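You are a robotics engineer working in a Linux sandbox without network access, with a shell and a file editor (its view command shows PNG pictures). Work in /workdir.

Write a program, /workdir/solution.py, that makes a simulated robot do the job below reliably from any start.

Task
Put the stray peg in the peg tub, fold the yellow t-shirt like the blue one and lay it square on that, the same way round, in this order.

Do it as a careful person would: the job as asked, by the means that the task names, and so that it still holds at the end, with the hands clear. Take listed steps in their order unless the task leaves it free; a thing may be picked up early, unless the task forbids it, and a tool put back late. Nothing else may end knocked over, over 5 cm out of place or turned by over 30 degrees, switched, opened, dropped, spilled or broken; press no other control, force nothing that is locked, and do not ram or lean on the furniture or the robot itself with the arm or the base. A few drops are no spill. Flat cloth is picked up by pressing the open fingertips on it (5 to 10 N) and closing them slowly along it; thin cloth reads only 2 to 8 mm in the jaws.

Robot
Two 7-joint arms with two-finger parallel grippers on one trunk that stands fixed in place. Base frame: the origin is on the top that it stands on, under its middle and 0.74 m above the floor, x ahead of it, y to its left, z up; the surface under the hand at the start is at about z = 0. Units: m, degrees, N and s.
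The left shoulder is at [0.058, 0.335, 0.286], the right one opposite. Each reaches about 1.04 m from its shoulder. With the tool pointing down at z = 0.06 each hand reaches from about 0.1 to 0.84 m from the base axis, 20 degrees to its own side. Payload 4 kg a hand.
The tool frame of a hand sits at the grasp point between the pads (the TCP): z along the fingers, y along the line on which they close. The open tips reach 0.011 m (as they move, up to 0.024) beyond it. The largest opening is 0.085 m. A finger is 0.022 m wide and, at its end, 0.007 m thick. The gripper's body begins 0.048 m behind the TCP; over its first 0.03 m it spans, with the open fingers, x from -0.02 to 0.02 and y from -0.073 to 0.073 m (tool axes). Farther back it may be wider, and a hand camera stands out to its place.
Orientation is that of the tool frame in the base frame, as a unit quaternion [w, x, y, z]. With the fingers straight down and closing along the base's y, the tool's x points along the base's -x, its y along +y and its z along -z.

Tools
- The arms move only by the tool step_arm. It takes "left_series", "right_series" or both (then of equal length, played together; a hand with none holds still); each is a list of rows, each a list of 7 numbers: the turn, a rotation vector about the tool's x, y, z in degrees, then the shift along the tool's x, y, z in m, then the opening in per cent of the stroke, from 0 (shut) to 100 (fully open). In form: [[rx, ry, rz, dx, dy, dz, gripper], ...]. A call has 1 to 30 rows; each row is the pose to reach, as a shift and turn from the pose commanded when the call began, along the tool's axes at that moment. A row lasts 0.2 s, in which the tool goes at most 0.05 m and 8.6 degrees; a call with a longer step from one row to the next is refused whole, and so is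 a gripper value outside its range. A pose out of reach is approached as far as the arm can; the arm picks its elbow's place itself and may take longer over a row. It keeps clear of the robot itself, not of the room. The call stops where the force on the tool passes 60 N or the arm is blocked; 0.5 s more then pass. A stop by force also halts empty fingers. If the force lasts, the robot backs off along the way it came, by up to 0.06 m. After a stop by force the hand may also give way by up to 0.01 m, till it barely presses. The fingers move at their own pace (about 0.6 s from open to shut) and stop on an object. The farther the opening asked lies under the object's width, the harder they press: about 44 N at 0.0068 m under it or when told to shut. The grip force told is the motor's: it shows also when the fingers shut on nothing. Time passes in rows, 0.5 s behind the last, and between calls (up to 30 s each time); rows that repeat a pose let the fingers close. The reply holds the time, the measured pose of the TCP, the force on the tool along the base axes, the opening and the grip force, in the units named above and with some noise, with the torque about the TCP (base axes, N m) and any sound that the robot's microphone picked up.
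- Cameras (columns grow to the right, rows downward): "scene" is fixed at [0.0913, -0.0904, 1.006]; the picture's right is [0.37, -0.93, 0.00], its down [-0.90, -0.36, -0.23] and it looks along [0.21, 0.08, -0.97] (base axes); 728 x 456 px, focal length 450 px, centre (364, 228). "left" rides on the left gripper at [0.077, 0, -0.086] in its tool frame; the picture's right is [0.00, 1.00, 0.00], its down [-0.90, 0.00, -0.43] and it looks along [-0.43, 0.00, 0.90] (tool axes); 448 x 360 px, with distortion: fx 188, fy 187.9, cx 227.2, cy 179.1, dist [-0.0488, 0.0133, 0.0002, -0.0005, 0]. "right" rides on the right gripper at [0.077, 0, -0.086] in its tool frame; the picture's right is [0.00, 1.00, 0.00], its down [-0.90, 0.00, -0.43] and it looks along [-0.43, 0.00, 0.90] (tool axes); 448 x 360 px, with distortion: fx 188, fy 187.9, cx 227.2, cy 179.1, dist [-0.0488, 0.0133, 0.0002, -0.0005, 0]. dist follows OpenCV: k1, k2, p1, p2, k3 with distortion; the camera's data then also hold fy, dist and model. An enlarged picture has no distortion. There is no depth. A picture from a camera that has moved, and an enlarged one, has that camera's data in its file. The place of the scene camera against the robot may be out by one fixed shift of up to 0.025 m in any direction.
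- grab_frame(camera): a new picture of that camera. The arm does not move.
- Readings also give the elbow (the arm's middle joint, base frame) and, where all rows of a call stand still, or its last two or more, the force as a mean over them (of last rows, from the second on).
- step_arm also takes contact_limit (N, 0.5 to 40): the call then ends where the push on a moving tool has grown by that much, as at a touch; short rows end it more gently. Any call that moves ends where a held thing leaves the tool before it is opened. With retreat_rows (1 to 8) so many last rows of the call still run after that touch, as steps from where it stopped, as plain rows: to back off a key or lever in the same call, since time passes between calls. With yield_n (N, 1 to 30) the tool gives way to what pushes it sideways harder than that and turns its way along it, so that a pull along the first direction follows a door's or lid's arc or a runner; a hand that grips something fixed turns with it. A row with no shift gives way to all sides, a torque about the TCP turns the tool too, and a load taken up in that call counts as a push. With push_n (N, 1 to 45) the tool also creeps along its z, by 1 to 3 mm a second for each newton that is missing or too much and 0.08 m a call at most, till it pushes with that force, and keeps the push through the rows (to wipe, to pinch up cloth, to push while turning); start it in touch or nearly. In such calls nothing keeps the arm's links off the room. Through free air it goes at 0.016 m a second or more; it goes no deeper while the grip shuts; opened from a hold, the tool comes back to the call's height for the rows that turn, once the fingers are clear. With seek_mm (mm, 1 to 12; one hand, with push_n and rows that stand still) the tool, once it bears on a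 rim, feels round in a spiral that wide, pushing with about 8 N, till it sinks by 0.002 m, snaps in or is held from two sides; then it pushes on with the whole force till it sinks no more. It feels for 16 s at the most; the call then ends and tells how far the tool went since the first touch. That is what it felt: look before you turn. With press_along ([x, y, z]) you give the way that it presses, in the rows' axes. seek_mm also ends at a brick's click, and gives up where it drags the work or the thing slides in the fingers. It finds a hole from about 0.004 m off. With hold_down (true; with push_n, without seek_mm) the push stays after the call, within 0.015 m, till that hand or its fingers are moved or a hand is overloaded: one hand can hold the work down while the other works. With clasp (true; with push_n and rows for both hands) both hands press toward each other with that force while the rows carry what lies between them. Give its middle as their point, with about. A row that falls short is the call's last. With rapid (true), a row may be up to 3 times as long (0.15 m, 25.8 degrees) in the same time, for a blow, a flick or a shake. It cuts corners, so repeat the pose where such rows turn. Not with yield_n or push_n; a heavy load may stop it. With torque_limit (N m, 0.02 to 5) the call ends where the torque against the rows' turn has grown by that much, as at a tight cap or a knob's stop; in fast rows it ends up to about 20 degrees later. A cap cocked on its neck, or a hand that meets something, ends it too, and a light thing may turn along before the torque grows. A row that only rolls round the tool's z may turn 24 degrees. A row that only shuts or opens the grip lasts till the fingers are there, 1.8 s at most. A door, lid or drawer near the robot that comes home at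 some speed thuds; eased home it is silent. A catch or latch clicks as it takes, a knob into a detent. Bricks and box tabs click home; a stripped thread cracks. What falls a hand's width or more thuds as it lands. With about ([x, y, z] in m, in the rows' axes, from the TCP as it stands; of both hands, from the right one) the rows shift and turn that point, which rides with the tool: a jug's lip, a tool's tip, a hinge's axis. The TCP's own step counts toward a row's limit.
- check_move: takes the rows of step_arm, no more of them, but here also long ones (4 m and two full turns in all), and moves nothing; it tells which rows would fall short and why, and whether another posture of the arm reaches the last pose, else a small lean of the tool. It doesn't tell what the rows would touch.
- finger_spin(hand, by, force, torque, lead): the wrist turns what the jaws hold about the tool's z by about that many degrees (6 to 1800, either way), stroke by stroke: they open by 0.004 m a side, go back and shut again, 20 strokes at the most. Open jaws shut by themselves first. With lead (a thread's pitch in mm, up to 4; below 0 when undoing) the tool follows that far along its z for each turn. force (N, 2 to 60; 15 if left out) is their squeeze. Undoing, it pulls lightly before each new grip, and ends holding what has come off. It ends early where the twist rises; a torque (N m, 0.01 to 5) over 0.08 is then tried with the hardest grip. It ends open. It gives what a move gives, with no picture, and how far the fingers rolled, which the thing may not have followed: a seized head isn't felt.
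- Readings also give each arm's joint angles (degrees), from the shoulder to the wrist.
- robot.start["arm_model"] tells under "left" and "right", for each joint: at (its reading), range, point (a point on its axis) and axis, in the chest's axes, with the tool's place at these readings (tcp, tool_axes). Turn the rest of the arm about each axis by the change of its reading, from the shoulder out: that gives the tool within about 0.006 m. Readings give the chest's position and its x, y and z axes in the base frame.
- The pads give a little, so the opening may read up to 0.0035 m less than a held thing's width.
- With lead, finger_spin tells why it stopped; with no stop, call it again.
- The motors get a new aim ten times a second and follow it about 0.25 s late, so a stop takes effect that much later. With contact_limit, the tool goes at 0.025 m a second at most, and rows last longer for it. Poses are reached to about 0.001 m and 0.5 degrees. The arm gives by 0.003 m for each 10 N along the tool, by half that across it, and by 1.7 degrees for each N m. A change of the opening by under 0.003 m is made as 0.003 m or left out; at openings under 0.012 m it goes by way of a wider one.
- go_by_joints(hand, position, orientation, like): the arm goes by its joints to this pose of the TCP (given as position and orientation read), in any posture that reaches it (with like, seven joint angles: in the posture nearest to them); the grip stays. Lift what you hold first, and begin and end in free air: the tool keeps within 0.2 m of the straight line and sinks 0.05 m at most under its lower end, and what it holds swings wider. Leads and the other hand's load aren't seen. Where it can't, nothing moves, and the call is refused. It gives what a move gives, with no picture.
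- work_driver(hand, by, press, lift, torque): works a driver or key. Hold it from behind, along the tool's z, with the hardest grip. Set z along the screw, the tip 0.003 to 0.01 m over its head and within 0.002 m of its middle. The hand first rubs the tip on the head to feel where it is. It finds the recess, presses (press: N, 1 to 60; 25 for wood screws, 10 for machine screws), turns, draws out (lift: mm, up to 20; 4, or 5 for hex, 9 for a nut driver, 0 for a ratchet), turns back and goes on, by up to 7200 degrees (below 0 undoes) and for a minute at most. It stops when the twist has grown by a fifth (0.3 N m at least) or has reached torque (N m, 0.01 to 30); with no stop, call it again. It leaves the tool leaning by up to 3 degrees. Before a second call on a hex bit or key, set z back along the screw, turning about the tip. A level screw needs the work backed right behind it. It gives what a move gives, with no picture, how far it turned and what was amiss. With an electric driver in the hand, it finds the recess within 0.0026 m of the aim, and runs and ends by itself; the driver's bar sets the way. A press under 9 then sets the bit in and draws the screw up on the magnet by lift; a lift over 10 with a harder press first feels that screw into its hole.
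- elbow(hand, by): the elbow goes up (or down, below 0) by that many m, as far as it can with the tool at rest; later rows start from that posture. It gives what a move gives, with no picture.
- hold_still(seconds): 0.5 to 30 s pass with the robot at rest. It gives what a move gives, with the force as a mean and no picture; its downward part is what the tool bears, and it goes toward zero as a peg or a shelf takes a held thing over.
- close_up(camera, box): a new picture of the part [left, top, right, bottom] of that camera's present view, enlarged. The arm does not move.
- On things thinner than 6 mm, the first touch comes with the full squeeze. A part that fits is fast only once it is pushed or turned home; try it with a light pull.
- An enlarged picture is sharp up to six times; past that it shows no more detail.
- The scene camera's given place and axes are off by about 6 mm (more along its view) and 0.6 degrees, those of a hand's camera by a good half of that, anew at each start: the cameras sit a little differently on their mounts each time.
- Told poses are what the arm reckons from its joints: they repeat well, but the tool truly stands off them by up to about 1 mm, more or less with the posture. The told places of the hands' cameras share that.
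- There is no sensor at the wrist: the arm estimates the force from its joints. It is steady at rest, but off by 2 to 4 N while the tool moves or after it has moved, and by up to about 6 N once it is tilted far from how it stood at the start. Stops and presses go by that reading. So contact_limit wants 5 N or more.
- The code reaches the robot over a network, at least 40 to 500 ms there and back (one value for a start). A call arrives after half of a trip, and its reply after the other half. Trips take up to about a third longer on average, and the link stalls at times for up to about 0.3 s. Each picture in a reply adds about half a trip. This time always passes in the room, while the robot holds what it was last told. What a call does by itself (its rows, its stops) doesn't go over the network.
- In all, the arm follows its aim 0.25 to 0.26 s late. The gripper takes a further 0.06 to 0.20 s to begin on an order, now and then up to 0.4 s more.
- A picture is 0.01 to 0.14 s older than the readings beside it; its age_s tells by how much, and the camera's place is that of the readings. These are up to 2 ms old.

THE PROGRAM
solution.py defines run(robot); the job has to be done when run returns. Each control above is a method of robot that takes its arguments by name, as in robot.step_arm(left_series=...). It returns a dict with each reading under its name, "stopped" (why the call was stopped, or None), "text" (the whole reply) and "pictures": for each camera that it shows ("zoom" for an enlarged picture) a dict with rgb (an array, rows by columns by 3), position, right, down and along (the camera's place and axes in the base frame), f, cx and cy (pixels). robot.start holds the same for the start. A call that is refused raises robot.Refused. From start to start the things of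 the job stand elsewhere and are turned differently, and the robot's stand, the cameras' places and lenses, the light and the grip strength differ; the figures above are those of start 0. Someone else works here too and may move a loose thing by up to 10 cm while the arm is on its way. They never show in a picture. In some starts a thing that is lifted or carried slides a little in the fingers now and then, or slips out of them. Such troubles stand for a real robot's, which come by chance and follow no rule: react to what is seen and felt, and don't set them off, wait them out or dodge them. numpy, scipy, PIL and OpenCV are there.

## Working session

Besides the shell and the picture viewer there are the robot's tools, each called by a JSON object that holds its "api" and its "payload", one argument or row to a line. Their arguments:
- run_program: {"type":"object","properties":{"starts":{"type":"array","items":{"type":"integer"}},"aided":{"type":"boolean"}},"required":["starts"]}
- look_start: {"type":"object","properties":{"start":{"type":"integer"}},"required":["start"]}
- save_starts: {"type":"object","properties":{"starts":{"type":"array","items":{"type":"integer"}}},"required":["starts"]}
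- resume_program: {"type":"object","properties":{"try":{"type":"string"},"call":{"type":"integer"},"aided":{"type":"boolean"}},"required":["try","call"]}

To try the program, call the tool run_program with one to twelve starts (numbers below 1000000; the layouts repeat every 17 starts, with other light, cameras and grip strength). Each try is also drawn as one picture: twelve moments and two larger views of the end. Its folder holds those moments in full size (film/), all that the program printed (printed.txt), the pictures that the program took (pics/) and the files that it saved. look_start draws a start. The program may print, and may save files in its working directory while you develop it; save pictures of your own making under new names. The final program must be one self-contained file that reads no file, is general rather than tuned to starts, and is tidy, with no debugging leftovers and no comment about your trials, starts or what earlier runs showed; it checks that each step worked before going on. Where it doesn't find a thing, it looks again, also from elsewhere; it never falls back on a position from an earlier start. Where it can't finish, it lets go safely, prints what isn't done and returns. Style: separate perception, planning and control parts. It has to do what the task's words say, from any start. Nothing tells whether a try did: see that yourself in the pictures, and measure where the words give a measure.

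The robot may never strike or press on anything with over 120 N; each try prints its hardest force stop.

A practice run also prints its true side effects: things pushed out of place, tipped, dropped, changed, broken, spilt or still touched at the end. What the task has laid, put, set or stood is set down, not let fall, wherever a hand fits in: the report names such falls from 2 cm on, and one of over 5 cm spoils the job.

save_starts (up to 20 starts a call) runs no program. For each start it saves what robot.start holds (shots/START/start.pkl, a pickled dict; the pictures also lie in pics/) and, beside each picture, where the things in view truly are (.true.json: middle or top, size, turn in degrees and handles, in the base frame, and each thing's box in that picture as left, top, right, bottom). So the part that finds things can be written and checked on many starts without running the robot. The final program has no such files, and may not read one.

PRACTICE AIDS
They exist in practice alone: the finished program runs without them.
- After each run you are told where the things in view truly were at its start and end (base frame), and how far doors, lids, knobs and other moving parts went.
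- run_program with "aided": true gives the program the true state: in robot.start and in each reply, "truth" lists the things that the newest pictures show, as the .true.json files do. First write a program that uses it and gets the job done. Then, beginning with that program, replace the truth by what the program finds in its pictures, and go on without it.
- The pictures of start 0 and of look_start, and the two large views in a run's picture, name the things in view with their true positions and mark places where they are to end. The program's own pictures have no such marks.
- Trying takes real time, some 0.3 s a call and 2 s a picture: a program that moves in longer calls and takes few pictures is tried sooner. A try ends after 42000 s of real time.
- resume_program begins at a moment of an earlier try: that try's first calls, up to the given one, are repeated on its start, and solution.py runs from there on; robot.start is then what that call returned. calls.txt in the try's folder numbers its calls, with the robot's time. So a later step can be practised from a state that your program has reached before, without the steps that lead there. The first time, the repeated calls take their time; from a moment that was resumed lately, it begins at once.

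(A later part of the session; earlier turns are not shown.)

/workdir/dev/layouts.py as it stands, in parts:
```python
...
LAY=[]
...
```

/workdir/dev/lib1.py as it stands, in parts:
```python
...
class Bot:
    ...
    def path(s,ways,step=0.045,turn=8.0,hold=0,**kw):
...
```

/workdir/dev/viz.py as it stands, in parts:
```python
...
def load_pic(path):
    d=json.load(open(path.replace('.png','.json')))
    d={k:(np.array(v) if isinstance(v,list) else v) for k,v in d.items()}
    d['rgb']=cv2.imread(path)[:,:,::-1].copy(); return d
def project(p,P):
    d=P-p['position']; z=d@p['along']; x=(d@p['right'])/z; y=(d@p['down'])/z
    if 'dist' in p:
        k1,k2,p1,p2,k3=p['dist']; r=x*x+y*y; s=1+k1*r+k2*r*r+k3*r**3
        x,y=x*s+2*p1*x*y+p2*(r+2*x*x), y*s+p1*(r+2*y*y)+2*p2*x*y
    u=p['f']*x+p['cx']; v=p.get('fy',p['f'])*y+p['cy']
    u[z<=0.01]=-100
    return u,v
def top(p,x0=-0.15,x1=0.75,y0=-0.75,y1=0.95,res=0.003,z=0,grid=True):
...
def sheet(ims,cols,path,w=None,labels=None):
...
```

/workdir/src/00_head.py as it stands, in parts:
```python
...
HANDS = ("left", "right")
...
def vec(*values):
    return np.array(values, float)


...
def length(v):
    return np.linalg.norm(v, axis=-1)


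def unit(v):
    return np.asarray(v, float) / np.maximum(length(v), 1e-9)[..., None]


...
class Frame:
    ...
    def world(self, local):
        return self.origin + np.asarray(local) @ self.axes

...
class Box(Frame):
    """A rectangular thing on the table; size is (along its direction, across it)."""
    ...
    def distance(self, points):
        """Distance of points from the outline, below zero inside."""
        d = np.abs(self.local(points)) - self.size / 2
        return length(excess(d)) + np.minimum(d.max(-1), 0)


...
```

{"api": "run_program", "payload": {
  "starts": [0,1,2,3,4,5,6,7,8,9,10,11],
  "aided": true
}}

```text
start 0: the program ran to its end; ended at 12 s after 17 calls; force stops 0; side effects: none; picture: runs/019_start0/film.png
truly, at the start (base frame, m): stray peg middle [0.174, -0.027, 0.005], turned 8.0 degrees; peg tub top [0.484, -0.132, 0.004], turned 73.0 degrees; yellow t-shirt middle [0.357, 0.125, 0.022], its own corners (two of the hem, then the upper outer ends) [[0.407, 0.113, 0.005], [0.387, 0.111, 0.002], [0.341, 0.191, 0.001], [0.409, 0.022, 0.001]], the middle of its top edge [0.296, 0.1, 0.002], 23% lying open; peg tub middle [0.484, -0.132, 0.02], turned 73.0 degrees; folded blue t-shirt middle [0.257, 0.454, 0.031], turned 88.0 degrees; folded green t-shirt middle [0.258, 0.465, 0.01], turned 86.0 degrees
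truly, at the end (base frame, m): stray peg middle [0.174, -0.027, 0.005], turned 8.0 degrees; peg tub top [0.484, -0.132, 0.004], turned 73.0 degrees; yellow t-shirt middle [0.357, 0.125, 0.022], its own corners (two of the hem, then the upper outer ends) [[0.407, 0.113, 0.005], [0.387, 0.111, 0.002], [0.341, 0.191, 0.001], [0.409, 0.022, 0.001]], the middle of its top edge [0.296, 0.1, 0.002], 23% lying open; folded blue t-shirt middle [0.257, 0.454, 0.031], turned 88.0 degrees

start 1: the program ran to its end; ended at 14 s after 17 calls; force stops 0; side effects: none; picture: runs/019_start1/film.png
truly, at the start (base frame, m): stray peg middle [0.318, -0.033, 0.005], turned -45.0 degrees; peg tub top [0.473, -0.133, 0.004], turned 80.0 degrees; yellow t-shirt middle [0.33, 0.151, 0.022], its own corners (two of the hem, then the upper outer ends) [[0.383, 0.151, 0.005], [0.363, 0.145, 0.002], [0.3, 0.211, 0.001], [0.406, 0.063, 0.001]], the middle of its top edge [0.278, 0.112, 0.002], 23% lying open; folded blue t-shirt middle [0.307, 0.48, 0.031], turned 62.0 degrees; folded green t-shirt middle [0.314, 0.482, 0.01], turned 60.0 degrees; peg tub middle [0.473, -0.133, 0.02], turned 80.0 degrees
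truly, at the end (base frame, m): stray peg middle [0.318, -0.033, 0.005], turned -45.0 degrees; peg tub top [0.473, -0.133, 0.004], turned 80.0 degrees; yellow t-shirt middle [0.33, 0.151, 0.022], its own corners (two of the hem, then the upper outer ends) [[0.383, 0.151, 0.005], [0.363, 0.145, 0.002], [0.3, 0.211, 0.001], [0.406, 0.063, 0.001]], the middle of its top edge [0.278, 0.112, 0.002], 23% lying open; folded blue t-shirt middle [0.307, 0.48, 0.031], turned 62.0 degrees

start 2: the program ran to its end; ended at 17 s after 17 calls; force stops 0; side effects: none; picture: runs/019_start2/film.png
truly, at the start (base frame, m): stray peg middle [0.154, -0.113, 0.005], turned -50.0 degrees; peg tub top [0.451, -0.191, 0.004], turned 109.0 degrees; yellow t-shirt middle [0.387, 0.171, 0.022], its own corners (two of the hem, then the upper outer ends) [[0.439, 0.171, 0.005], [0.419, 0.165, 0.002], [0.356, 0.232, 0.001], [0.461, 0.083, 0.001]], the middle of its top edge [0.334, 0.132, 0.002], 22% lying open; peg tub middle [0.451, -0.191, 0.02], turned 109.0 degrees; folded blue t-shirt middle [0.283, 0.395, 0.031], turned 105.0 degrees; folded green t-shirt middle [0.281, 0.397, 0.01], turned 102.0 degrees
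truly, at the end (base frame, m): stray peg middle [0.154, -0.113, 0.005], turned -50.0 degrees; peg tub top [0.451, -0.191, 0.004], turned 109.0 degrees; yellow t-shirt middle [0.387, 0.171, 0.022], its own corners (two of the hem, then the upper outer ends) [[0.439, 0.171, 0.005], [0.419, 0.165, 0.002], [0.356, 0.232, 0.001], [0.461, 0.083, 0.001]], the middle of its top edge [0.334, 0.132, 0.002], 22% lying open; folded blue t-shirt middle [0.283, 0.395, 0.031], turned 105.0 degrees

start 3: the program ran to its end; ended at 18 s after 17 calls; force stops 0; side effects: none; picture: runs/019_start3/film.png
truly, at the start (base frame, m): stray peg middle [0.191, -0.005, 0.005], turned -140.0 degrees; peg tub top [0.424, -0.144, 0.004], turned 62.0 degrees; yellow t-shirt middle [0.331, 0.186, 0.022], its own corners (two of the hem, then the upper outer ends) [[0.381, 0.199, 0.005], [0.364, 0.188, 0.002], [0.286, 0.237, 0.001], [0.425, 0.119, 0.001]], the middle of its top edge [0.289, 0.136, 0.002], 23% lying open; peg tub middle [0.424, -0.144, 0.02], turned 62.0 degrees; folded blue t-shirt middle [0.363, 0.488, 0.031], turned 84.0 degrees; folded green t-shirt middle [0.366, 0.501, 0.01], turned 82.0 degrees
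truly, at the end (base frame, m): stray peg middle [0.191, -0.005, 0.005], turned -140.0 degrees; peg tub top [0.424, -0.144, 0.004], turned 62.0 degrees; yellow t-shirt middle [0.331, 0.186, 0.022], its own corners (two of the hem, then the upper outer ends) [[0.381, 0.199, 0.005], [0.364, 0.188, 0.002], [0.286, 0.237, 0.001], [0.425, 0.119, 0.001]], the middle of its top edge [0.289, 0.136, 0.002], 23% lying open; folded blue t-shirt middle [0.363, 0.488, 0.031], turned 84.0 degrees; folded green t-shirt middle [0.366, 0.501, 0.01], turned 82.0 degrees

start 4: the program ran to its end; ended at 12 s after 17 calls; force stops 0; side effects: none; picture: runs/019_start4/film.png
truly, at the start (base frame, m): stray peg middle [0.272, -0.082, 0.005], turned 164.0 degrees; peg tub top [0.491, -0.126, 0.004], turned 93.0 degrees; yellow t-shirt middle [0.312, 0.137, 0.022], its own corners (two of the hem, then the upper outer ends) [[0.364, 0.137, 0.005], [0.344, 0.131, 0.002], [0.283, 0.199, 0.001], [0.385, 0.048, 0.001]], the middle of its top edge [0.258, 0.1, 0.002], 23% lying open; peg tub middle [0.491, -0.126, 0.02], turned 93.0 degrees
truly, at the end (base frame, m): stray peg middle [0.272, -0.082, 0.005], turned 164.0 degrees; peg tub top [0.491, -0.126, 0.004], turned 93.0 degrees; yellow t-shirt middle [0.312, 0.137, 0.022], its own corners (two of the hem, then the upper outer ends) [[0.364, 0.137, 0.005], [0.344, 0.131, 0.002], [0.283, 0.199, 0.001], [0.385, 0.048, 0.001]], the middle of its top edge [0.258, 0.1, 0.002], 23% lying open; folded blue t-shirt middle [0.266, 0.519, 0.031], turned 69.0 degrees

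start 5: the program ran to its end; ended at 12 s after 17 calls; force stops 0; side effects: none; picture: runs/019_start5/film.png
truly, at the start (base frame, m): stray peg middle [0.254, -0.136, 0.005], turned -48.0 degrees; peg tub top [0.477, -0.192, 0.004], turned 79.0 degrees; yellow t-shirt middle [0.481, 0.109, 0.022], its own corners (two of the hem, then the upper outer ends) [[0.532, 0.1, 0.005], [0.512, 0.097, 0.002], [0.462, 0.174, 0.001], [0.54, 0.009, 0.001]], the middle of its top edge [0.422, 0.08, 0.002], 23% lying open; peg tub middle [0.477, -0.192, 0.02], turned 79.0 degrees; folded blue t-shirt middle [0.443, 0.5, 0.031], turned 72.0 degrees; folded green t-shirt middle [0.448, 0.506, 0.01], turned 69.0 degrees
truly, at the end (base frame, m): stray peg middle [0.254, -0.136, 0.005], turned -48.0 degrees; peg tub top [0.477, -0.192, 0.004], turned 79.0 degrees; yellow t-shirt middle [0.481, 0.109, 0.022], its own corners (two of the hem, then the upper outer ends) [[0.532, 0.1, 0.005], [0.512, 0.097, 0.002], [0.462, 0.174, 0.001], [0.54, 0.009, 0.001]], the middle of its top edge [0.422, 0.08, 0.002], 23% lying open; folded blue t-shirt middle [0.443, 0.5, 0.031], turned 72.0 degrees; folded green t-shirt middle [0.448, 0.506, 0.01], turned 69.0 degrees

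start 6: the program ran to its end; ended at 16 s after 17 calls; force stops 0; side effects: none; picture: runs/019_start6/film.png
truly, at the start (base frame, m): stray peg middle [0.223, -0.012, 0.005], turned 88.0 degrees; peg tub top [0.451, -0.142, 0.004], turned 42.0 degrees; yellow t-shirt middle [0.434, 0.157, 0.022], its own corners (two of the hem, then the upper outer ends) [[0.48, 0.181, 0.005], [0.466, 0.167, 0.002], [0.379, 0.197, 0.001], [0.541, 0.114, 0.001]], the middle of its top edge [0.405, 0.098, 0.002], 23% lying open; peg tub middle [0.451, -0.142, 0.02], turned 42.0 degrees; folded blue t-shirt middle [0.37, 0.526, 0.031], turned 102.0 degrees; folded green t-shirt middle [0.368, 0.528, 0.01], turned 99.0 degrees
truly, at the end (base frame, m): stray peg middle [0.223, -0.012, 0.005], turned 88.0 degrees; peg tub top [0.451, -0.142, 0.004], turned 42.0 degrees; yellow t-shirt middle [0.434, 0.157, 0.022], its own corners (two of the hem, then the upper outer ends) [[0.48, 0.181, 0.005], [0.466, 0.167, 0.002], [0.379, 0.197, 0.001], [0.541, 0.114, 0.001]], the middle of its top edge [0.405, 0.098, 0.002], 23% lying open; folded blue t-shirt middle [0.37, 0.526, 0.031], turned 102.0 degrees; folded green t-shirt middle [0.368, 0.528, 0.01], turned 99.0 degrees

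start 7: the program ran to its end; ended at 13 s after 17 calls; force stops 0; side effects: none; picture: runs/019_start7/film.png
truly, at the start (base frame, m): stray peg middle [0.114, -0.088, 0.005], turned -159.0 degrees; peg tub top [0.327, -0.102, 0.004], turned 55.0 degrees; yellow t-shirt middle [0.331, 0.202, 0.022], its own corners (two of the hem, then the upper outer ends) [[0.382, 0.216, 0.005], [0.364, 0.204, 0.002], [0.286, 0.253, 0.001], [0.427, 0.137, 0.001]], the middle of its top edge [0.29, 0.151, 0.002], 23% lying open; peg tub middle [0.327, -0.102, 0.02], turned 55.0 degrees; folded blue t-shirt middle [0.312, 0.512, 0.031], turned 87.0 degrees; folded green t-shirt middle [0.314, 0.523, 0.01], turned 84.0 degrees
truly, at the end (base frame, m): stray peg middle [0.114, -0.088, 0.005], turned -159.0 degrees; peg tub top [0.327, -0.102, 0.004], turned 55.0 degrees; yellow t-shirt middle [0.331, 0.202, 0.022], its own corners (two of the hem, then the upper outer ends) [[0.382, 0.216, 0.005], [0.364, 0.204, 0.002], [0.286, 0.253, 0.001], [0.427, 0.137, 0.001]], the middle of its top edge [0.29, 0.151, 0.002], 23% lying open; folded blue t-shirt middle [0.312, 0.512, 0.031], turned 87.0 degrees; folded green t-shirt middle [0.314, 0.523, 0.01], turned 84.0 degrees

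start 8: the program ran to its end; ended at 13 s after 17 calls; force stops 0; side effects: none; picture: runs/019_start8/film.png
truly, at the start (base frame, m): stray peg middle [0.335, -0.024, 0.005], turned 78.0 degrees; peg tub top [0.469, -0.197, 0.004], turned 91.0 degrees; yellow t-shirt middle [0.465, 0.144, 0.022], its own corners (two of the hem, then the upper outer ends) [[0.512, 0.167, 0.005], [0.497, 0.153, 0.002], [0.412, 0.186, 0.001], [0.57, 0.097, 0.001]], the middle of its top edge [0.434, 0.087, 0.002], 23% lying open; peg tub middle [0.469, -0.197, 0.02], turned 91.0 degrees; folded blue t-shirt middle [0.4, 0.362, 0.031], turned 84.0 degrees; folded green t-shirt middle [0.402, 0.376, 0.01], turned 81.0 degrees
truly, at the end (base frame, m): stray peg middle [0.335, -0.024, 0.005], turned 78.0 degrees; peg tub top [0.469, -0.197, 0.004], turned 91.0 degrees; yellow t-shirt middle [0.465, 0.144, 0.022], its own corners (two of the hem, then the upper outer ends) [[0.512, 0.167, 0.005], [0.497, 0.153, 0.002], [0.412, 0.186, 0.001], [0.57, 0.097, 0.001]], the middle of its top edge [0.434, 0.087, 0.002], 23% lying open; folded blue t-shirt middle [0.4, 0.362, 0.031], turned 84.0 degrees; folded green t-shirt middle [0.402, 0.376, 0.01], turned 81.0 degrees

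start 9: the program ran to its end; ended at 13 s after 17 calls; force stops 0; side effects: none; picture: runs/019_start9/film.png
truly, at the start (base frame, m): stray peg middle [0.228, -0.028, 0.005], turned 23.0 degrees; peg tub top [0.472, -0.08, 0.004], turned 55.0 degrees; yellow t-shirt middle [0.365, 0.178, 0.022], its own corners (two of the hem, then the upper outer ends) [[0.417, 0.178, 0.005], [0.397, 0.172, 0.002], [0.336, 0.24, 0.001], [0.438, 0.089, 0.001]], the middle of its top edge [0.311, 0.141, 0.002], 23% lying open; peg tub middle [0.472, -0.08, 0.02], turned 55.0 degrees; folded blue t-shirt middle [0.31, 0.526, 0.031], turned 75.0 degrees
truly, at the end (base frame, m): stray peg middle [0.228, -0.028, 0.005], turned 23.0 degrees; peg tub top [0.472, -0.08, 0.004], turned 55.0 degrees; yellow t-shirt middle [0.365, 0.178, 0.022], its own corners (two of the hem, then the upper outer ends) [[0.417, 0.178, 0.005], [0.397, 0.172, 0.002], [0.336, 0.24, 0.001], [0.438, 0.089, 0.001]], the middle of its top edge [0.311, 0.141, 0.002], 23% lying open; folded blue t-shirt middle [0.31, 0.526, 0.031], turned 75.0 degrees; folded green t-shirt middle [0.314, 0.534, 0.01], turned 72.0 degrees

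start 10: the program ran to its end; ended at 11 s after 17 calls; force stops 0; side effects: none; picture: runs/019_start10/film.png
truly, at the start (base frame, m): stray peg middle [0.327, -0.015, 0.005], turned 157.0 degrees; peg tub top [0.473, -0.218, 0.004], turned 59.0 degrees; yellow t-shirt middle [0.465, 0.177, 0.022], its own corners (two of the hem, then the upper outer ends) [[0.515, 0.192, 0.005], [0.498, 0.18, 0.002], [0.419, 0.227, 0.001], [0.562, 0.114, 0.001]], the middle of its top edge [0.425, 0.125, 0.002], 23% lying open; peg tub middle [0.473, -0.218, 0.02], turned 59.0 degrees; folded blue t-shirt middle [0.316, 0.416, 0.031], turned 84.0 degrees; folded green t-shirt middle [0.318, 0.43, 0.01], turned 81.0 degrees
truly, at the end (base frame, m): stray peg middle [0.327, -0.015, 0.005], turned 157.0 degrees; peg tub top [0.473, -0.218, 0.004], turned 59.0 degrees; yellow t-shirt middle [0.465, 0.177, 0.022], its own corners (two of the hem, then the upper outer ends) [[0.515, 0.192, 0.005], [0.498, 0.18, 0.002], [0.419, 0.227, 0.001], [0.562, 0.114, 0.001]], the middle of its top edge [0.425, 0.125, 0.002], 23% lying open; folded blue t-shirt middle [0.316, 0.416, 0.031], turned 84.0 degrees

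start 11: the program ran to its end; ended at 17 s after 17 calls; force stops 0; side effects: none; picture: runs/019_start11/film.png
truly, at the start (base frame, m): stray peg middle [0.104, -0.005, 0.005], turned -100.0 degrees; peg tub top [0.346, -0.099, 0.004], turned -102.0 degrees; yellow t-shirt middle [0.315, 0.164, 0.022], its own corners (two of the hem, then the upper outer ends) [[0.367, 0.159, 0.005], [0.347, 0.155, 0.002], [0.292, 0.228, 0.001], [0.381, 0.069, 0.001]], the middle of its top edge [0.259, 0.132, 0.002], 23% lying open; peg tub middle [0.346, -0.099, 0.02], turned -102.0 degrees; folded blue t-shirt middle [0.324, 0.459, 0.031], turned 118.0 degrees; folded green t-shirt middle [0.322, 0.471, 0.01], turned 116.0 degrees
truly, at the end (base frame, m): stray peg middle [0.104, -0.005, 0.005], turned -100.0 degrees; peg tub top [0.346, -0.099, 0.004], turned -102.0 degrees; yellow t-shirt middle [0.315, 0.164, 0.022], its own corners (two of the hem, then the upper outer ends) [[0.367, 0.159, 0.005], [0.347, 0.155, 0.002], [0.292, 0.228, 0.001], [0.381, 0.069, 0.001]], the middle of its top edge [0.259, 0.132, 0.002], 23% lying open; folded blue t-shirt middle [0.324, 0.459, 0.031], turned 118.0 degrees
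```

```bash
cd /workdir; cut -c1-420 runs/019_start1/log.txt; grep -l '>>' runs/019*/log.txt; ls runs/019_start1; python3 - <<'E'
import sys,glob; sys.path.insert(0,'dev')
from viz import *
ims=[]
for s in (4,11):
    d=pickle.load(open(f'runs/019_start{s}/survey.pkl','rb'))
    for t in ('start','turn','mid','pile'):
        for h in ('left','right'): ims.append(d[t][h]['rgb'][:,:,::-1])
sheet(ims,4,'pics/a.png',400)
E
```

```text
{'left': Pose(p=array([0.5168, 0.3552, 0.2865]), side=180.0, lean=array([0.11459152, 0.        ]), gap=0.0851), 'right': Pose(p=array([ 0.3623, -0.1004,  0.3609]), side=180.0, lean=array([0., 0.]), gap=0.0851)}
  [3.4 3s] | l [0.36  0.25  0.421] s90 l[0. 0.] d[-0.  0.  1.] g85.1 F[0.0, 1.4, -2.4] | r [ 0.36 -0.15  0.42] s90 l[0. 0.] d[-0.  0.  0.] g85.1 F[0.2, -1.2, 0.0]
  [6.5 6s] | l [0.38  0.24  0.451] s0 l[0. 0.] d[-0.  0.  1.] g85.1 F[0.2, -0.2, -0.7] | r [ 0.38  -0.079  0.45 ] s0 l[0. 0.] d[0. 1. 0.] g85.1 F[-0.2, -1.5, 0.8]
  [9.1 12s] | l [0.36 0.03 0.45] s0 l[0. 0.] d[-0. -0.  0.] g85.1 F[-1.8, 1.8, 0.3] | r [ 0.36 -0.25  0.45] s0 l[0. 0.] d[-1.  0. -0.] g85.1 F[-0.6, -1.0, 0.5]
  [13.0 15s] | l [0.38  0.559 0.45 ] s0 l[0. 0.] d[ 0. -1.  0.] g85.1 F[-1.4, -0.4, -1.3] | r [0.38 0.28 0.45] s0 l[12. 24.] d[-0. -0.  0.] g85.1 F[-0.7, -0.9, 1.3]
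{'stopped': None, 'text': 'left hand would fall short: row 3, 4, 5, 6, 7, 8, 9, 10, 11, 12, 13 (row 3: the arm would meet the other arm; short by 0.046 m and 0.0 degrees; no clear posture reaches the last pose from here)', 'left hand would fall short': 'row 3, 4, 5, 6, 7, 8, 9, 10, 11, 12, 13 (row 3: the arm would meet the other arm; short by 0.046 m and 0.0 degrees; no clear posture reaches the last pose from here)'
{'stopped': None, 'text': 'every row is in reach', 'every row is in reach': ''}
calls.txt
film
film.png
log.txt
pics
printed.txt
solution.py
survey.pkl
```

View /workdir/pics/a.png

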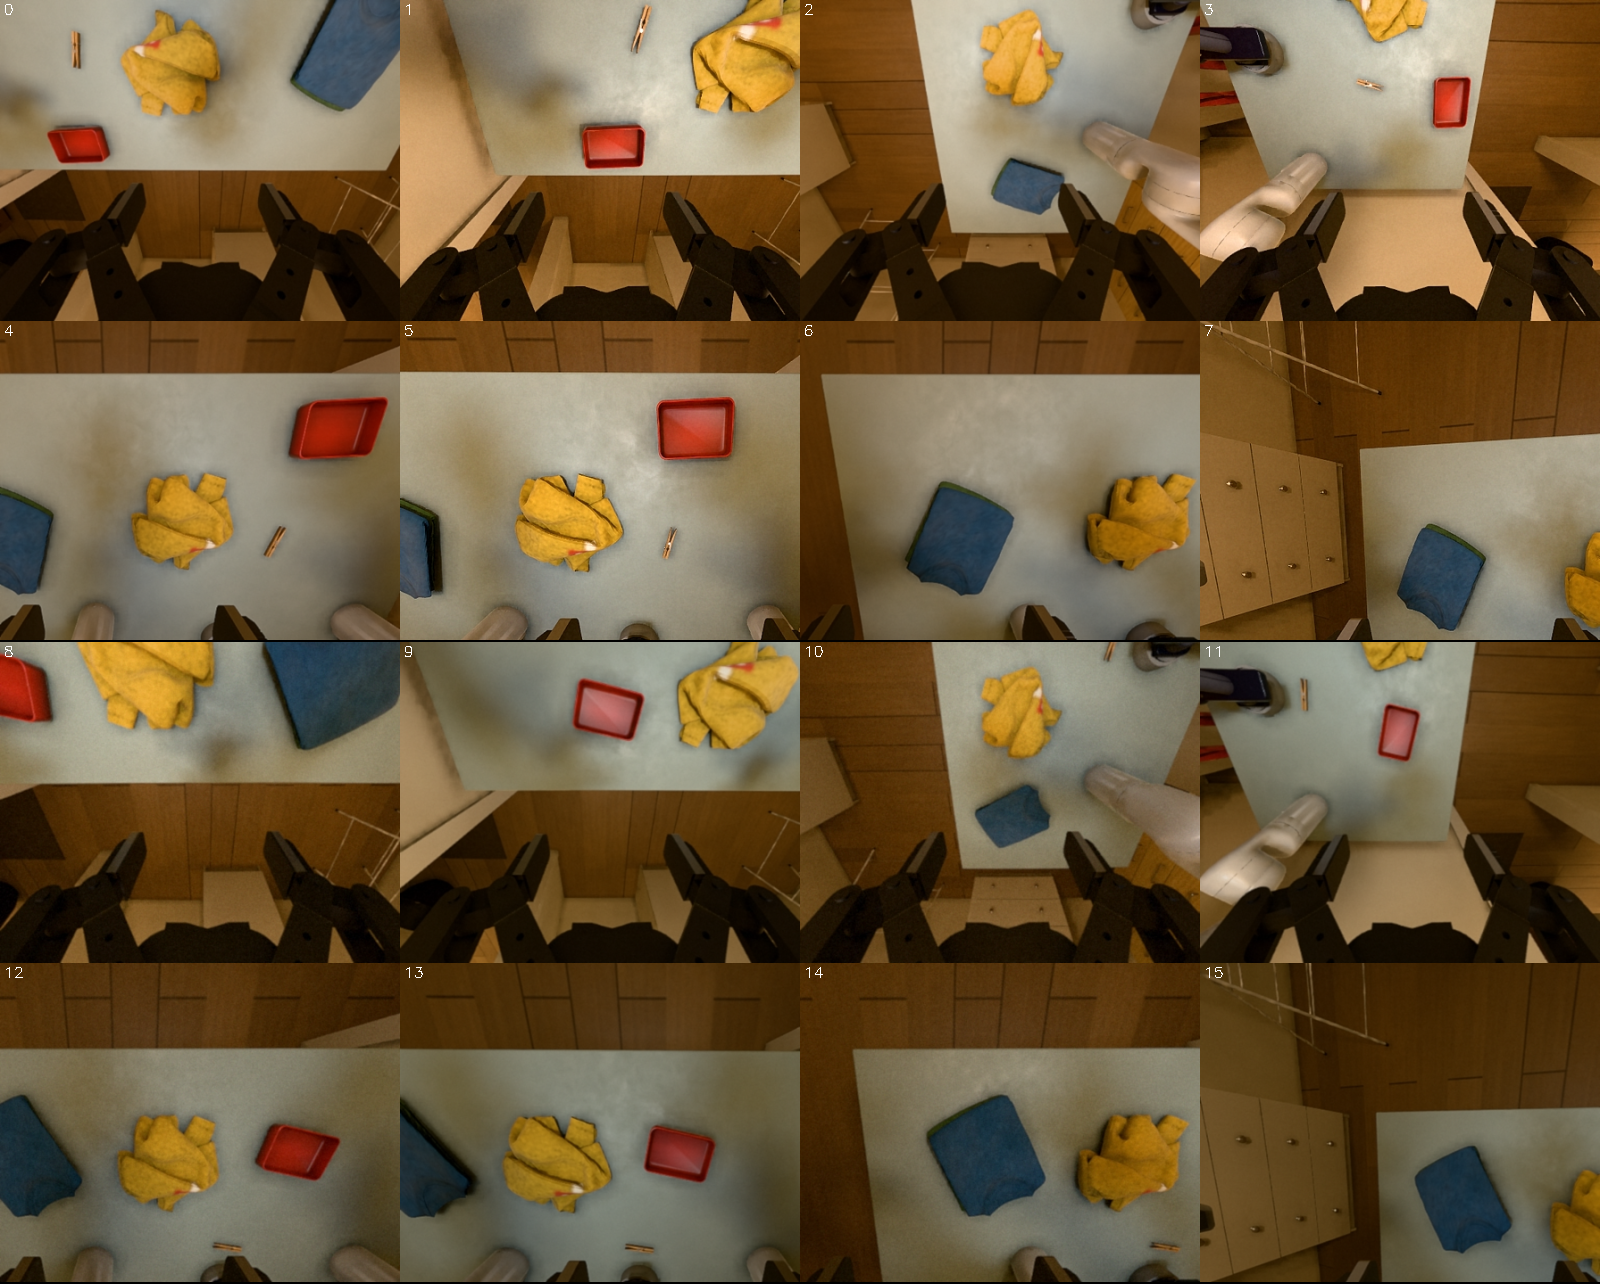

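```bash
cd /workdir/src && cat > 10_camera.py <<'E'


# ======================================================================================
# Perception: cameras
# ======================================================================================

@dataclass
class View:
    """A picture of a hand's camera; axes holds the picture's right, down and along."""
    hand: str
    rgb: np.ndarray
    position: np.ndarray
    axes: np.ndarray
    focal: np.ndarray
    centre: np.ndarray
    distortion: np.ndarray

    @classmethod
    def of(cls, hand, picture):
        axes = np.array([picture[k] for k in ("right", "down", "along")], float)
        return cls(hand, np.asarray(picture["rgb"]), np.array(picture["position"], float), axes,
                   vec(picture["f"], picture.get("fy", picture["f"])), vec(picture["cx"], picture["cy"]),
                   np.array(picture.get("dist", np.zeros(5)), float))

    def corrected(self, mounting):
        """The view once its camera's mounting error (a shift and a turn) is allowed for."""
        error = mounting[self.hand]
        return replace(self, position=self.position + error[:3] @ self.axes,
                       axes=Rotation.from_rotvec(error[3:], degrees=True).as_matrix() @ self.axes)

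    def project(self, points):
        q = (points - self.position) @ self.axes.T
        xy = q[..., :2] / np.maximum(q[..., 2:], 1e-3)
        if self.distortion.any():
            k1, k2, p1, p2, k3 = self.distortion
            r = np.minimum((xy * xy).sum(-1, keepdims=True), 4)
            xy = xy * (1 + r * (k1 + r * (k2 + r * k3)) + 2 * (xy @ vec(p2, p1))[..., None]) + r * vec(p2, p1)
        return xy * self.focal + self.centre

    def sample(self, image, points):
        """What the image, or a map made of it, holds where the points show."""
        return cv2.remap(image, self.project(points).astype("f4"), None, cv2.INTER_CUBIC)

    def shows(self, points):
        """Which points lie in the picture and above the part of it that the fingers hide."""
        pixel, q = self.project(points), (points - self.position) @ self.axes.T
        inside = (pixel > 1).all(-1) & (pixel < vec(*self.rgb.shape[1::-1]) - 2).all(-1)
        return inside & (q[..., 1] < 0.13 * q[..., 2])


@dataclass
class Grid:
    """A raster over the table, seen from above with x up and y to the left."""
    corner: np.ndarray
    shape: tuple
    cell: float

    @classmethod
    def over(cls, low, high, cell):
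        return cls(np.array(high, float), tuple(np.ceil(np.subtract(high, low) / cell).astype(int)), cell)

    def place(self, index):
        return self.corner - self.cell * np.asarray(index, float)

    def index(self, xy):
        return (self.corner - np.asarray(xy)) / self.cell

    def points(self, z=0.0):
        xy = self.place(np.moveaxis(np.indices(self.shape), 0, -1))
        return np.dstack([xy, np.broadcast_to(z, self.shape)])

    def read(self, image, xy):
        index = np.moveaxis(self.index(xy), -1, 0)
        return ndimage.map_coordinates(image.astype("f4", copy=False), index, order=1, mode="nearest")


def log_grey(rgb):
    return np.log(rgb.astype("f4") @ np.array([0.5, 0.4, 0.1], "f4") + 10)


def blur(image, sigma):
    return cv2.GaussianBlur(np.asarray(image, "f4"), (0, 0), sigma)


def spots(view, grid, z):
    """Distinctive spots of a view: their rays in the camera's axes, rough places and descriptors."""
    points = grid.points(z)
    grey = view.sample(log_grey(view.rgb), points)
    seen = cv2.erode(view.shows(points).astype("u1"), np.ones((15, 15)))
    detail = blur(grey, 0.8) - blur(grey, 8)
    detail = np.clip(128 + 45 * detail / np.sqrt(blur(detail ** 2, 10) + 0.02 ** 2), 0, 255)
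    found, descriptors = cv2.SIFT_create(contrastThreshold=0.03).detectAndCompute(detail.astype("u1"), seen)
    if len(found) < 2:
        return None
    places = grid.place([k.pt[::-1] for k in found])
    rays = unit(np.c_[places, np.full(len(places), z)] - view.position) @ view.axes.T
    return rays, places, descriptors


def calibrate(views, grid):
    """Both cameras' mounting errors: those with which rays to the same spots meet best."""
    found = [spots(v, grid, 0.02) for v in views]
    pairs = []
    for i, j in itertools.combinations([k for k, f in enumerate(found) if f], 2):
        (rays_i, places_i, marks_i), (rays_j, places_j, marks_j) = found[i], found[j]
        if length(views[i].position - views[j].position) < 0.05:
            continue
        near = (length(places_i[:, None] - places_j) < 0.05).astype("u1")
        matches = [m for m in cv2.BFMatcher().knnMatch(marks_i, marks_j, 2, mask=near) if len(m) == 2]
        good = [a for a, b in matches if a.distance < min(0.75 * b.distance, 260)]
        if len(good) >= 5:
            pairs.append((i, j, rays_i[[m.queryIdx for m in good]], rays_j[[m.trainIdx for m in good]]))
    spread = vec(0.0035, 0.0035, 0.0045, 0.3, 0.3, 0.3)

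    def mounting(x):
        return dict(zip(HANDS, x.reshape(2, 6) * spread))

    def misses(x):
        fixed = [v.corrected(mounting(x)) for v in views]
        return np.concatenate([[]] + [unit(np.cross(a @ fixed[i].axes, b @ fixed[j].axes))
                                      @ (fixed[i].position - fixed[j].position) for i, j, a, b in pairs])

    x = np.zeros(12)
    for scale in (0.008, 0.004, 0.002, 0.001, 0.001, 0.001):
        weights = 1 / (1 + (misses(x) / scale) ** 2) / (2 * scale)
        x = least_squares(lambda y: np.r_[weights * misses(y), y], x, method="lm").x
    log('calib', [(i, j, len(a)) for i, j, a, b in pairs], np.round(x, 1), 'inl', (abs(misses(x)) < .0015).sum(), len(misses(x)), np.median(abs(misses(x))))  # DBG
    return mounting(x)
E
cd ..; cat > dev/env.py <<'E'
import glob,sys,os,pickle,json
sys.path.insert(0,'/workdir/dev')
from viz import sheet
for _f in sorted(glob.glob('/workdir/src/[0-9]*.py')): exec(compile(open(_f).read(),_f,'exec'))
np.set_printoptions(precision=3,suppress=True,linewidth=200)
VERB=[True]
def log(*a):
    if VERB[0]: print(*a)
def dump(*a): pass
def bgr(i): return np.ascontiguousarray(i[:,:,::-1])
E
cat > dev/t1.py <<'E'
from env import *
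import time
for s in (0,4,7,11):
    d=pickle.load(open(f'/workdir/runs/019_start{s}/survey.pkl','rb'))
    vs=[View.of(h,d[t][h]) for t in ('start','turn','mid','tub','pile') for h in HANDS]
    t0=time.time()
    m=calibrate(vs,Grid.over((0.1,-0.3),(0.62,0.65),0.0015)); print(time.time()-t0)
    peg=np.array(d['truth']['stray peg']['centre'])
    for mm in ({h:np.zeros(6) for h in HANDS},m):
        o=[]
        for v in vs:
            v=v.corrected(mm); g=Grid.over(peg[:2]-0.055,peg[:2]+0.055,0.001)
            if not v.shows(g.points(0.007)).all(): continue
            im=v.sample(v.rgb,g.points(0.007)).astype('f4'); k=(im[...,0]>1.5*im[...,2])
            n,lab=cv2.connectedComponents(cv2.morphologyEx(k.astype('u1'),cv2.MORPH_CLOSE,np.ones((5,5)))); 
            i=min(range(1,n),key=lambda i:length(np.argwhere(lab==i).mean(0)-55)+1000*((lab==i).sum()<300))
            r=cv2.minAreaRect(np.argwhere(lab==i).astype('f4')); o.append(v.hand[0]+str(np.round((g.place(r[0])-peg[:2])*1000,0)))
        print(*o)
print(vs[4].axes,vs[4].focal,vs[4].centre, d['midfull']['left']['along'])
E
python3 dev/t1.py
```

```text
calib [(0, 1, 13), (0, 2, 50), (0, 3, 6), (0, 4, 100), (0, 5, 23), (0, 6, 23), (0, 7, 6), (0, 8, 20), (0, 9, 11), (1, 2, 5), (1, 3, 58), (1, 4, 16), (1, 5, 72), (1, 6, 30), (1, 7, 85), (2, 4, 70), (2, 5, 41), (2, 6, 48), (2, 7, 5), (2, 8, 23), (2, 9, 8), (3, 4, 5), (3, 5, 57), (3, 6, 13), (3, 7, 38), (4, 5, 54), (4, 6, 68), (4, 7, 14), (4, 8, 27), (5, 6, 137), (5, 7, 110), (5, 8, 12), (6, 7, 52), (6, 8, 5), (7, 8, 5), (8, 9, 31)] [-0.  -0.2 -0.4 -0.1 -0.4  0.6  0.5  1.   0.8  1.2 -0.7  0. ] inl 865 1341 0.0007884059653563869
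5.655773162841797
r[-2.  9.] l[1. 4.] r[11.  4.] l[3. 3.] r[11.  4.]
r[ 2. -0.] l[3. 3.] r[ 3. -0.] l[5. 1.] r[ 3. -1.]
calib [(0, 1, 7), (0, 2, 95), (0, 4, 133), (0, 5, 33), (0, 6, 54), (0, 7, 10), (0, 8, 54), (0, 9, 22), (1, 2, 6), (1, 3, 42), (1, 4, 11), (1, 5, 62), (1, 6, 28), (1, 7, 61), (2, 4, 109), (2, 5, 26), (2, 6, 71), (2, 7, 5), (2, 8, 23), (2, 9, 14), (3, 4, 6), (3, 5, 47), (3, 6, 28), (3, 7, 15), (4, 5, 64), (4, 6, 114), (4, 7, 17), (4, 8, 54), (5, 6, 157), (5, 7, 97), (5, 8, 5), (5, 9, 5), (6, 7, 44), (6, 8, 9), (8, 9, 34)] [ 0.5  0.7 -0.8 -0.6  0.3  0.1  0.1 -0.6  0.5  0.  -0.7  0.2] inl 1083 1562 0.000635147227120963
4.255162477493286
l[1. 4.] r[-4.  0.] l[-0.  3.] r[-1.  2.] l[10. 18.] r[ 9. 18.]
l[-1.  1.] r[-2.  1.] l[-0.  1.] r[0. 0.] l[10. 16.] r[10. 16.]
calib [(0, 1, 28), (0, 2, 85), (0, 3, 7), (0, 4, 80), (0, 5, 18), (0, 6, 29), (0, 7, 13), (0, 8, 85), (0, 9, 84), (1, 2, 20), (1, 3, 69), (1, 4, 40), (1, 5, 100), (1, 6, 55), (1, 7, 61), (2, 4, 97), (2, 5, 44), (2, 6, 46), (2, 7, 8), (2, 8, 43), (2, 9, 38), (3, 4, 13), (3, 5, 51), (3, 6, 19), (3, 7, 21), (4, 5, 79), (4, 6, 74), (4, 7, 22), (4, 8, 71), (5, 6, 134), (5, 7, 89), (5, 8, 14), (5, 9, 11), (6, 7, 56), (6, 8, 8), (7, 8, 6), (8, 9, 88)] [-0.3  0.3  0.4  0.5  0.  -0.2 -0.3 -0.4 -0.5 -0.1 -0.4  0.2] inl 1149 1806 0.0007834474997227799
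2.269796848297119
r[-2. -3.]
r[-3. -1.]
calib [(0, 1, 14), (0, 2, 40), (0, 3, 5), (0, 4, 55), (0, 5, 19), (0, 6, 8), (0, 7, 7), (0, 8, 32), (0, 9, 28), (1, 2, 5), (1, 3, 42), (1, 4, 25), (1, 5, 100), (1, 6, 52), (1, 7, 65), (2, 4, 76), (2, 5, 26), (2, 6, 37), (2, 7, 8), (2, 8, 28), (2, 9, 24), (3, 4, 9), (3, 5, 26), (3, 6, 21), (3, 7, 17), (4, 5, 75), (4, 6, 71), (4, 7, 23), (4, 8, 31), (5, 6, 110), (5, 7, 98), (5, 8, 6), (5, 9, 5), (6, 7, 68), (6, 8, 6), (8, 9, 40)] [-0.  -0.   0.  -0.2  0.  -0.1 -0.5 -0.6 -0.7 -0.1 -1.1  0.6] inl 644 1302 0.0015365683214813022
6.09212851524353
r[ 2. -4.]
r[ 1. -2.]
[[ 0.    -1.     0.005]
 [-0.903  0.002  0.43 ]
 [-0.43  -0.005 -0.903]] [279.8 279.8] [145.7 279.3] [-0.43  -0.005 -0.903]
```

```bash
cd /workdir; cat > dev/t2.py <<'E'
from env import *
VERB[0]=False
for s in (4,11):
    d=pickle.load(open(f'/workdir/runs/019_start{s}/survey.pkl','rb'))
    T=('start','turn','mid','tub','pile')
    vs=[View.of(h,d[t][h]) for t in T for h in HANDS]
    g=Grid.over((0.1,-0.3),(0.62,0.65),0.0015)
    m=calibrate(vs,g); F=[spots(v,g,0.02) for v in vs]; fx=[v.corrected(m) for v in vs]
    print(s,[d[t][h]['age_s'] for t in T for h in HANDS])
    for i in range(10):
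        o=[]
        for j in range(10):
            if j<=i: o.append(' '*10); continue
            (ri,pi,mi),(rj,pj,mj)=F[i],F[j]
            near=(length(pi[:,None]-pj)<0.05).astype('u1')
            good=[a for a,b in [x for x in cv2.BFMatcher().knnMatch(mi,mj,2,mask=near) if len(x)==2] if a.distance<min(.75*b.distance,260)]
            if len(good)<15: o.append(' '*10); continue
            a=ri[[x.queryIdx for x in good]];b=rj[[x.trainIdx for x in good]]
            r=unit(np.cross(a@fx[i].axes,b@fx[j].axes))@(fx[i].position-fx[j].position)*1000
            o.append('%5.1f/%3.1f '%(np.median(r),np.median(abs(r-np.median(r)))))
        print(i,''.join(o))
    if s==4:
        peg=np.array(d['truth']['stray peg']['centre']); gg=Grid.over(peg[:2]-0.06,peg[:2]+0.06,0.0006)
        sheet([bgr(v.sample(v.rgb,gg.points(0.007))) for v in fx[:8]],8,'/workdir/pics/a.png')
E
python3 dev/t2.py
```

```text
4 [0.042, 0.046, 0.018, 0.033, 0.047, 0.019, 0.037, 0.019, 0.046, 0.051]
0                       0.0/0.6             0.1/0.5  -0.4/1.0  -0.0/0.4             0.1/0.4  -0.9/0.9 
1                                 0.2/1.1            -0.3/0.5   0.3/2.5   0.5/0.8                     
2                                          -0.0/0.5  -0.5/0.8   0.2/0.4            -0.4/0.7           
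3                                                     0.1/0.8  -0.0/1.1   0.3/2.2                     
4                                                     0.1/0.5   0.0/0.4  -0.3/0.8   0.1/0.5   4.8/4.0 
5                                                              -0.3/0.7   0.1/0.4                     
6                                                                        -0.2/0.7                     
7                                                                                                     
8                                                                                             0.4/2.5 
9                                                                                                     
11 [0.044, 0.044, 0.024, 0.033, 0.043, 0.038, 0.022, 0.041, 0.027, 0.046]
0                      -0.2/1.5             0.5/1.8 -10.8/9.8                       4.5/8.9   1.0/8.5 
1                                 0.0/1.0   0.2/6.2  -0.1/0.8  -0.1/1.7   0.3/1.0                     
2                                          -0.5/1.1  -0.9/1.8  -0.7/2.0             2.7/6.5  -0.4/6.1 
3                                                    -0.0/1.1   0.5/1.6   0.6/5.1                     
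4                                                    -0.4/1.8   0.4/1.7   0.6/3.4   0.8/1.0   2.1/1.8 
5                                                              -0.1/0.9   0.2/0.6                     
6                                                                        -0.1/1.2                     
7                                                                                                     
8                                                                                             0.5/3.8 
9                                                                                                     
```

View /workdir/pics/a.png

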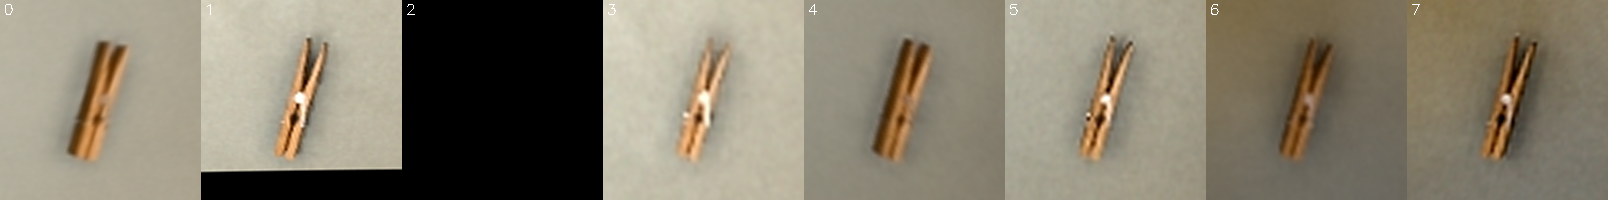

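```bash
cd /workdir; cat > dev/t3.py <<'E'
from env import *
from layouts import LAY
VERB[0]=False
W=900; canvas=np.full((700,W*2,3),255,'u1')
def plot(c,col,off):
    c=c+4.0; a=np.log(c[:,0]/c[:,1]); b=np.log(c[:,1]/c[:,2])
    for x,y in zip(a,b): cv2.circle(canvas,(off+int(250+x*250),int(560-y*140)),1,col,-1)
rng=np.random.default_rng(0)
for s in range(12):
    d=pickle.load(open(f'/workdir/runs/019_start{s}/survey.pkl','rb')); T=d['truth']
    for t in ('mid','tub','pile'):
      for h in HANDS:
        v=View.of(h,d[t][h]); im=cv2.GaussianBlur(v.rgb,(0,0),1.0).astype('f4')
        def get(xy,z):
            P=np.c_[xy,np.full(len(xy),z)][None]; ok=v.shows(P)[0]; return v.sample(im,P)[0][ok]
        X=LAY[s]['X']
        xy=rng.uniform((0.12,-0.4),(X-0.01,0.6),(1500,2))
        bx=lambda n:Box(np.array(T[n]['centre'][:2]),T[n]['yaw'],np.array(T[n]['size'][:2]))
        hc=np.array(T['yellow t-shirt']['centre'][:2])
        keep=(bx('peg tub').distance(xy)>0.05)&(bx('folded blue t-shirt').distance(xy)>0.05)&(length(xy-hc)>0.17)&(bx('stray peg').distance(xy)>0.02)
        tab=get(xy[keep],0); ref=np.median(tab,0)
        inb=lambda n,k:bx(n).world(rng.uniform(-k,k,(60,2))*bx(n).size)
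        sets=[(tab[:200],(150,150,150)),(get(rng.uniform((X+.01,-0.2),(X+.1,0.5),(80,2)),0),(20,60,110)),(get(hc+rng.uniform(-.05,.05,(150,2)),0.04),(0,200,230)),(get(inb('peg tub',.35),.01),(0,0,255)),(get(inb('folded blue t-shirt',.4),.042),(255,60,0)),(get(inb('stray peg',.35),.008),(255,0,255))]
        for c,col in sets:
            if len(c): plot(c,col,0); plot(c/ref*120,col,W)
        if t=='mid': print(s,h,ref,np.median(sets[2][0],0),np.median(sets[1][0],0) if len(sets[1][0]) else '')
for off in (0,W):
    for x in np.arange(-1,2.6,.5): cv2.putText(canvas,f'{x}',(off+int(250+x*250),690),0,.5,(0,0,0)); cv2.line(canvas,(off+int(250+x*250),0),(off+int(250+x*250),680),(220,220,220))
    for y in np.arange(-.5,4,.5): cv2.putText(canvas,f'{y}',(off+5,int(560-y*140)),0,.5,(0,0,0)); cv2.line(canvas,(off+30,int(560-y*140)),(off+W,int(560-y*140)),(220,220,220))
cv2.imwrite('/workdir/pics/a.png',canvas)
E
python3 dev/t3.py | awk 'NR%3==0'
```

```text
1 left [135.972 128.    100.984] [198.27  143.297  27.06 ] [92.097 55.698 10.783]
2 right [148.662 133.975 113.605] [208.572 140.819  30.15 ] [99.614 53.858 11.32 ]
4 left [134.464 124.066 104.995] [190.361 138.537  34.338] [95.939 56.966 16.876]
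5 right [132.208 125.035  99.501] [207.413 150.937  38.022] [98.643 60.259 16.809]
7 left [124.038 119.055 108.149] [170.897 125.793  31.911] [86.7   51.433 16.055]
8 right [126.688 121.646 105.284] [196.282 143.565  33.373] 
10 left [121.339 117.954  98.32 ] [184.34  129.939  21.167] [78.396 43.769  4.404]
11 right [102.116  96.025  76.48 ] [157.334 120.461  26.574] [77.118 49.61  12.921]
```

View /workdir/pics/a.png

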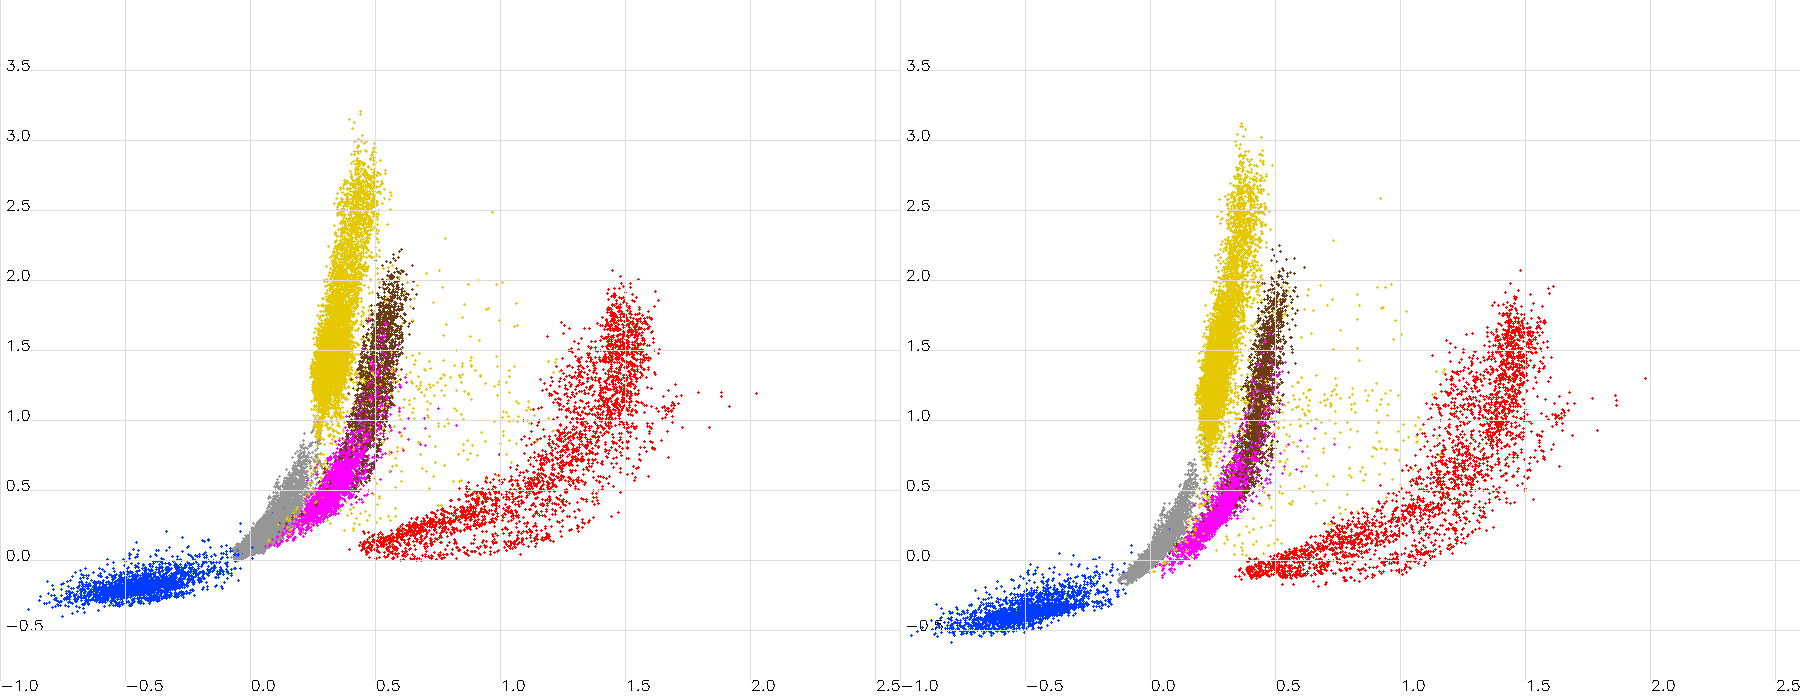

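```bash
cd /workdir; python3 - <<'E'
import sys,glob; sys.path.insert(0,'dev')
from viz import *
ims=[]
for r in ('004_start0','004_start6','004_start9','004_start10'):
    fs=sorted(glob.glob(f'runs/{r}/pics/*scene.png')); print([f[-13:] for f in fs])
    ims+=[top(load_pic(f),0.0,0.75,-0.35,0.5,res=0.0024,grid=False) for f in fs[-4:]]
sheet(ims,4,'pics/a.png')
E
```

```text
['000_scene.png', '006_scene.png', '008_scene.png', '015_scene.png', '020_scene.png']
['000_scene.png', '006_scene.png', '008_scene.png', '016_scene.png', '021_scene.png']
['000_scene.png', '007_scene.png', '009_scene.png', '016_scene.png', '021_scene.png']
['000_scene.png', '006_scene.png', '008_scene.png', '015_scene.png', '020_scene.png']
```

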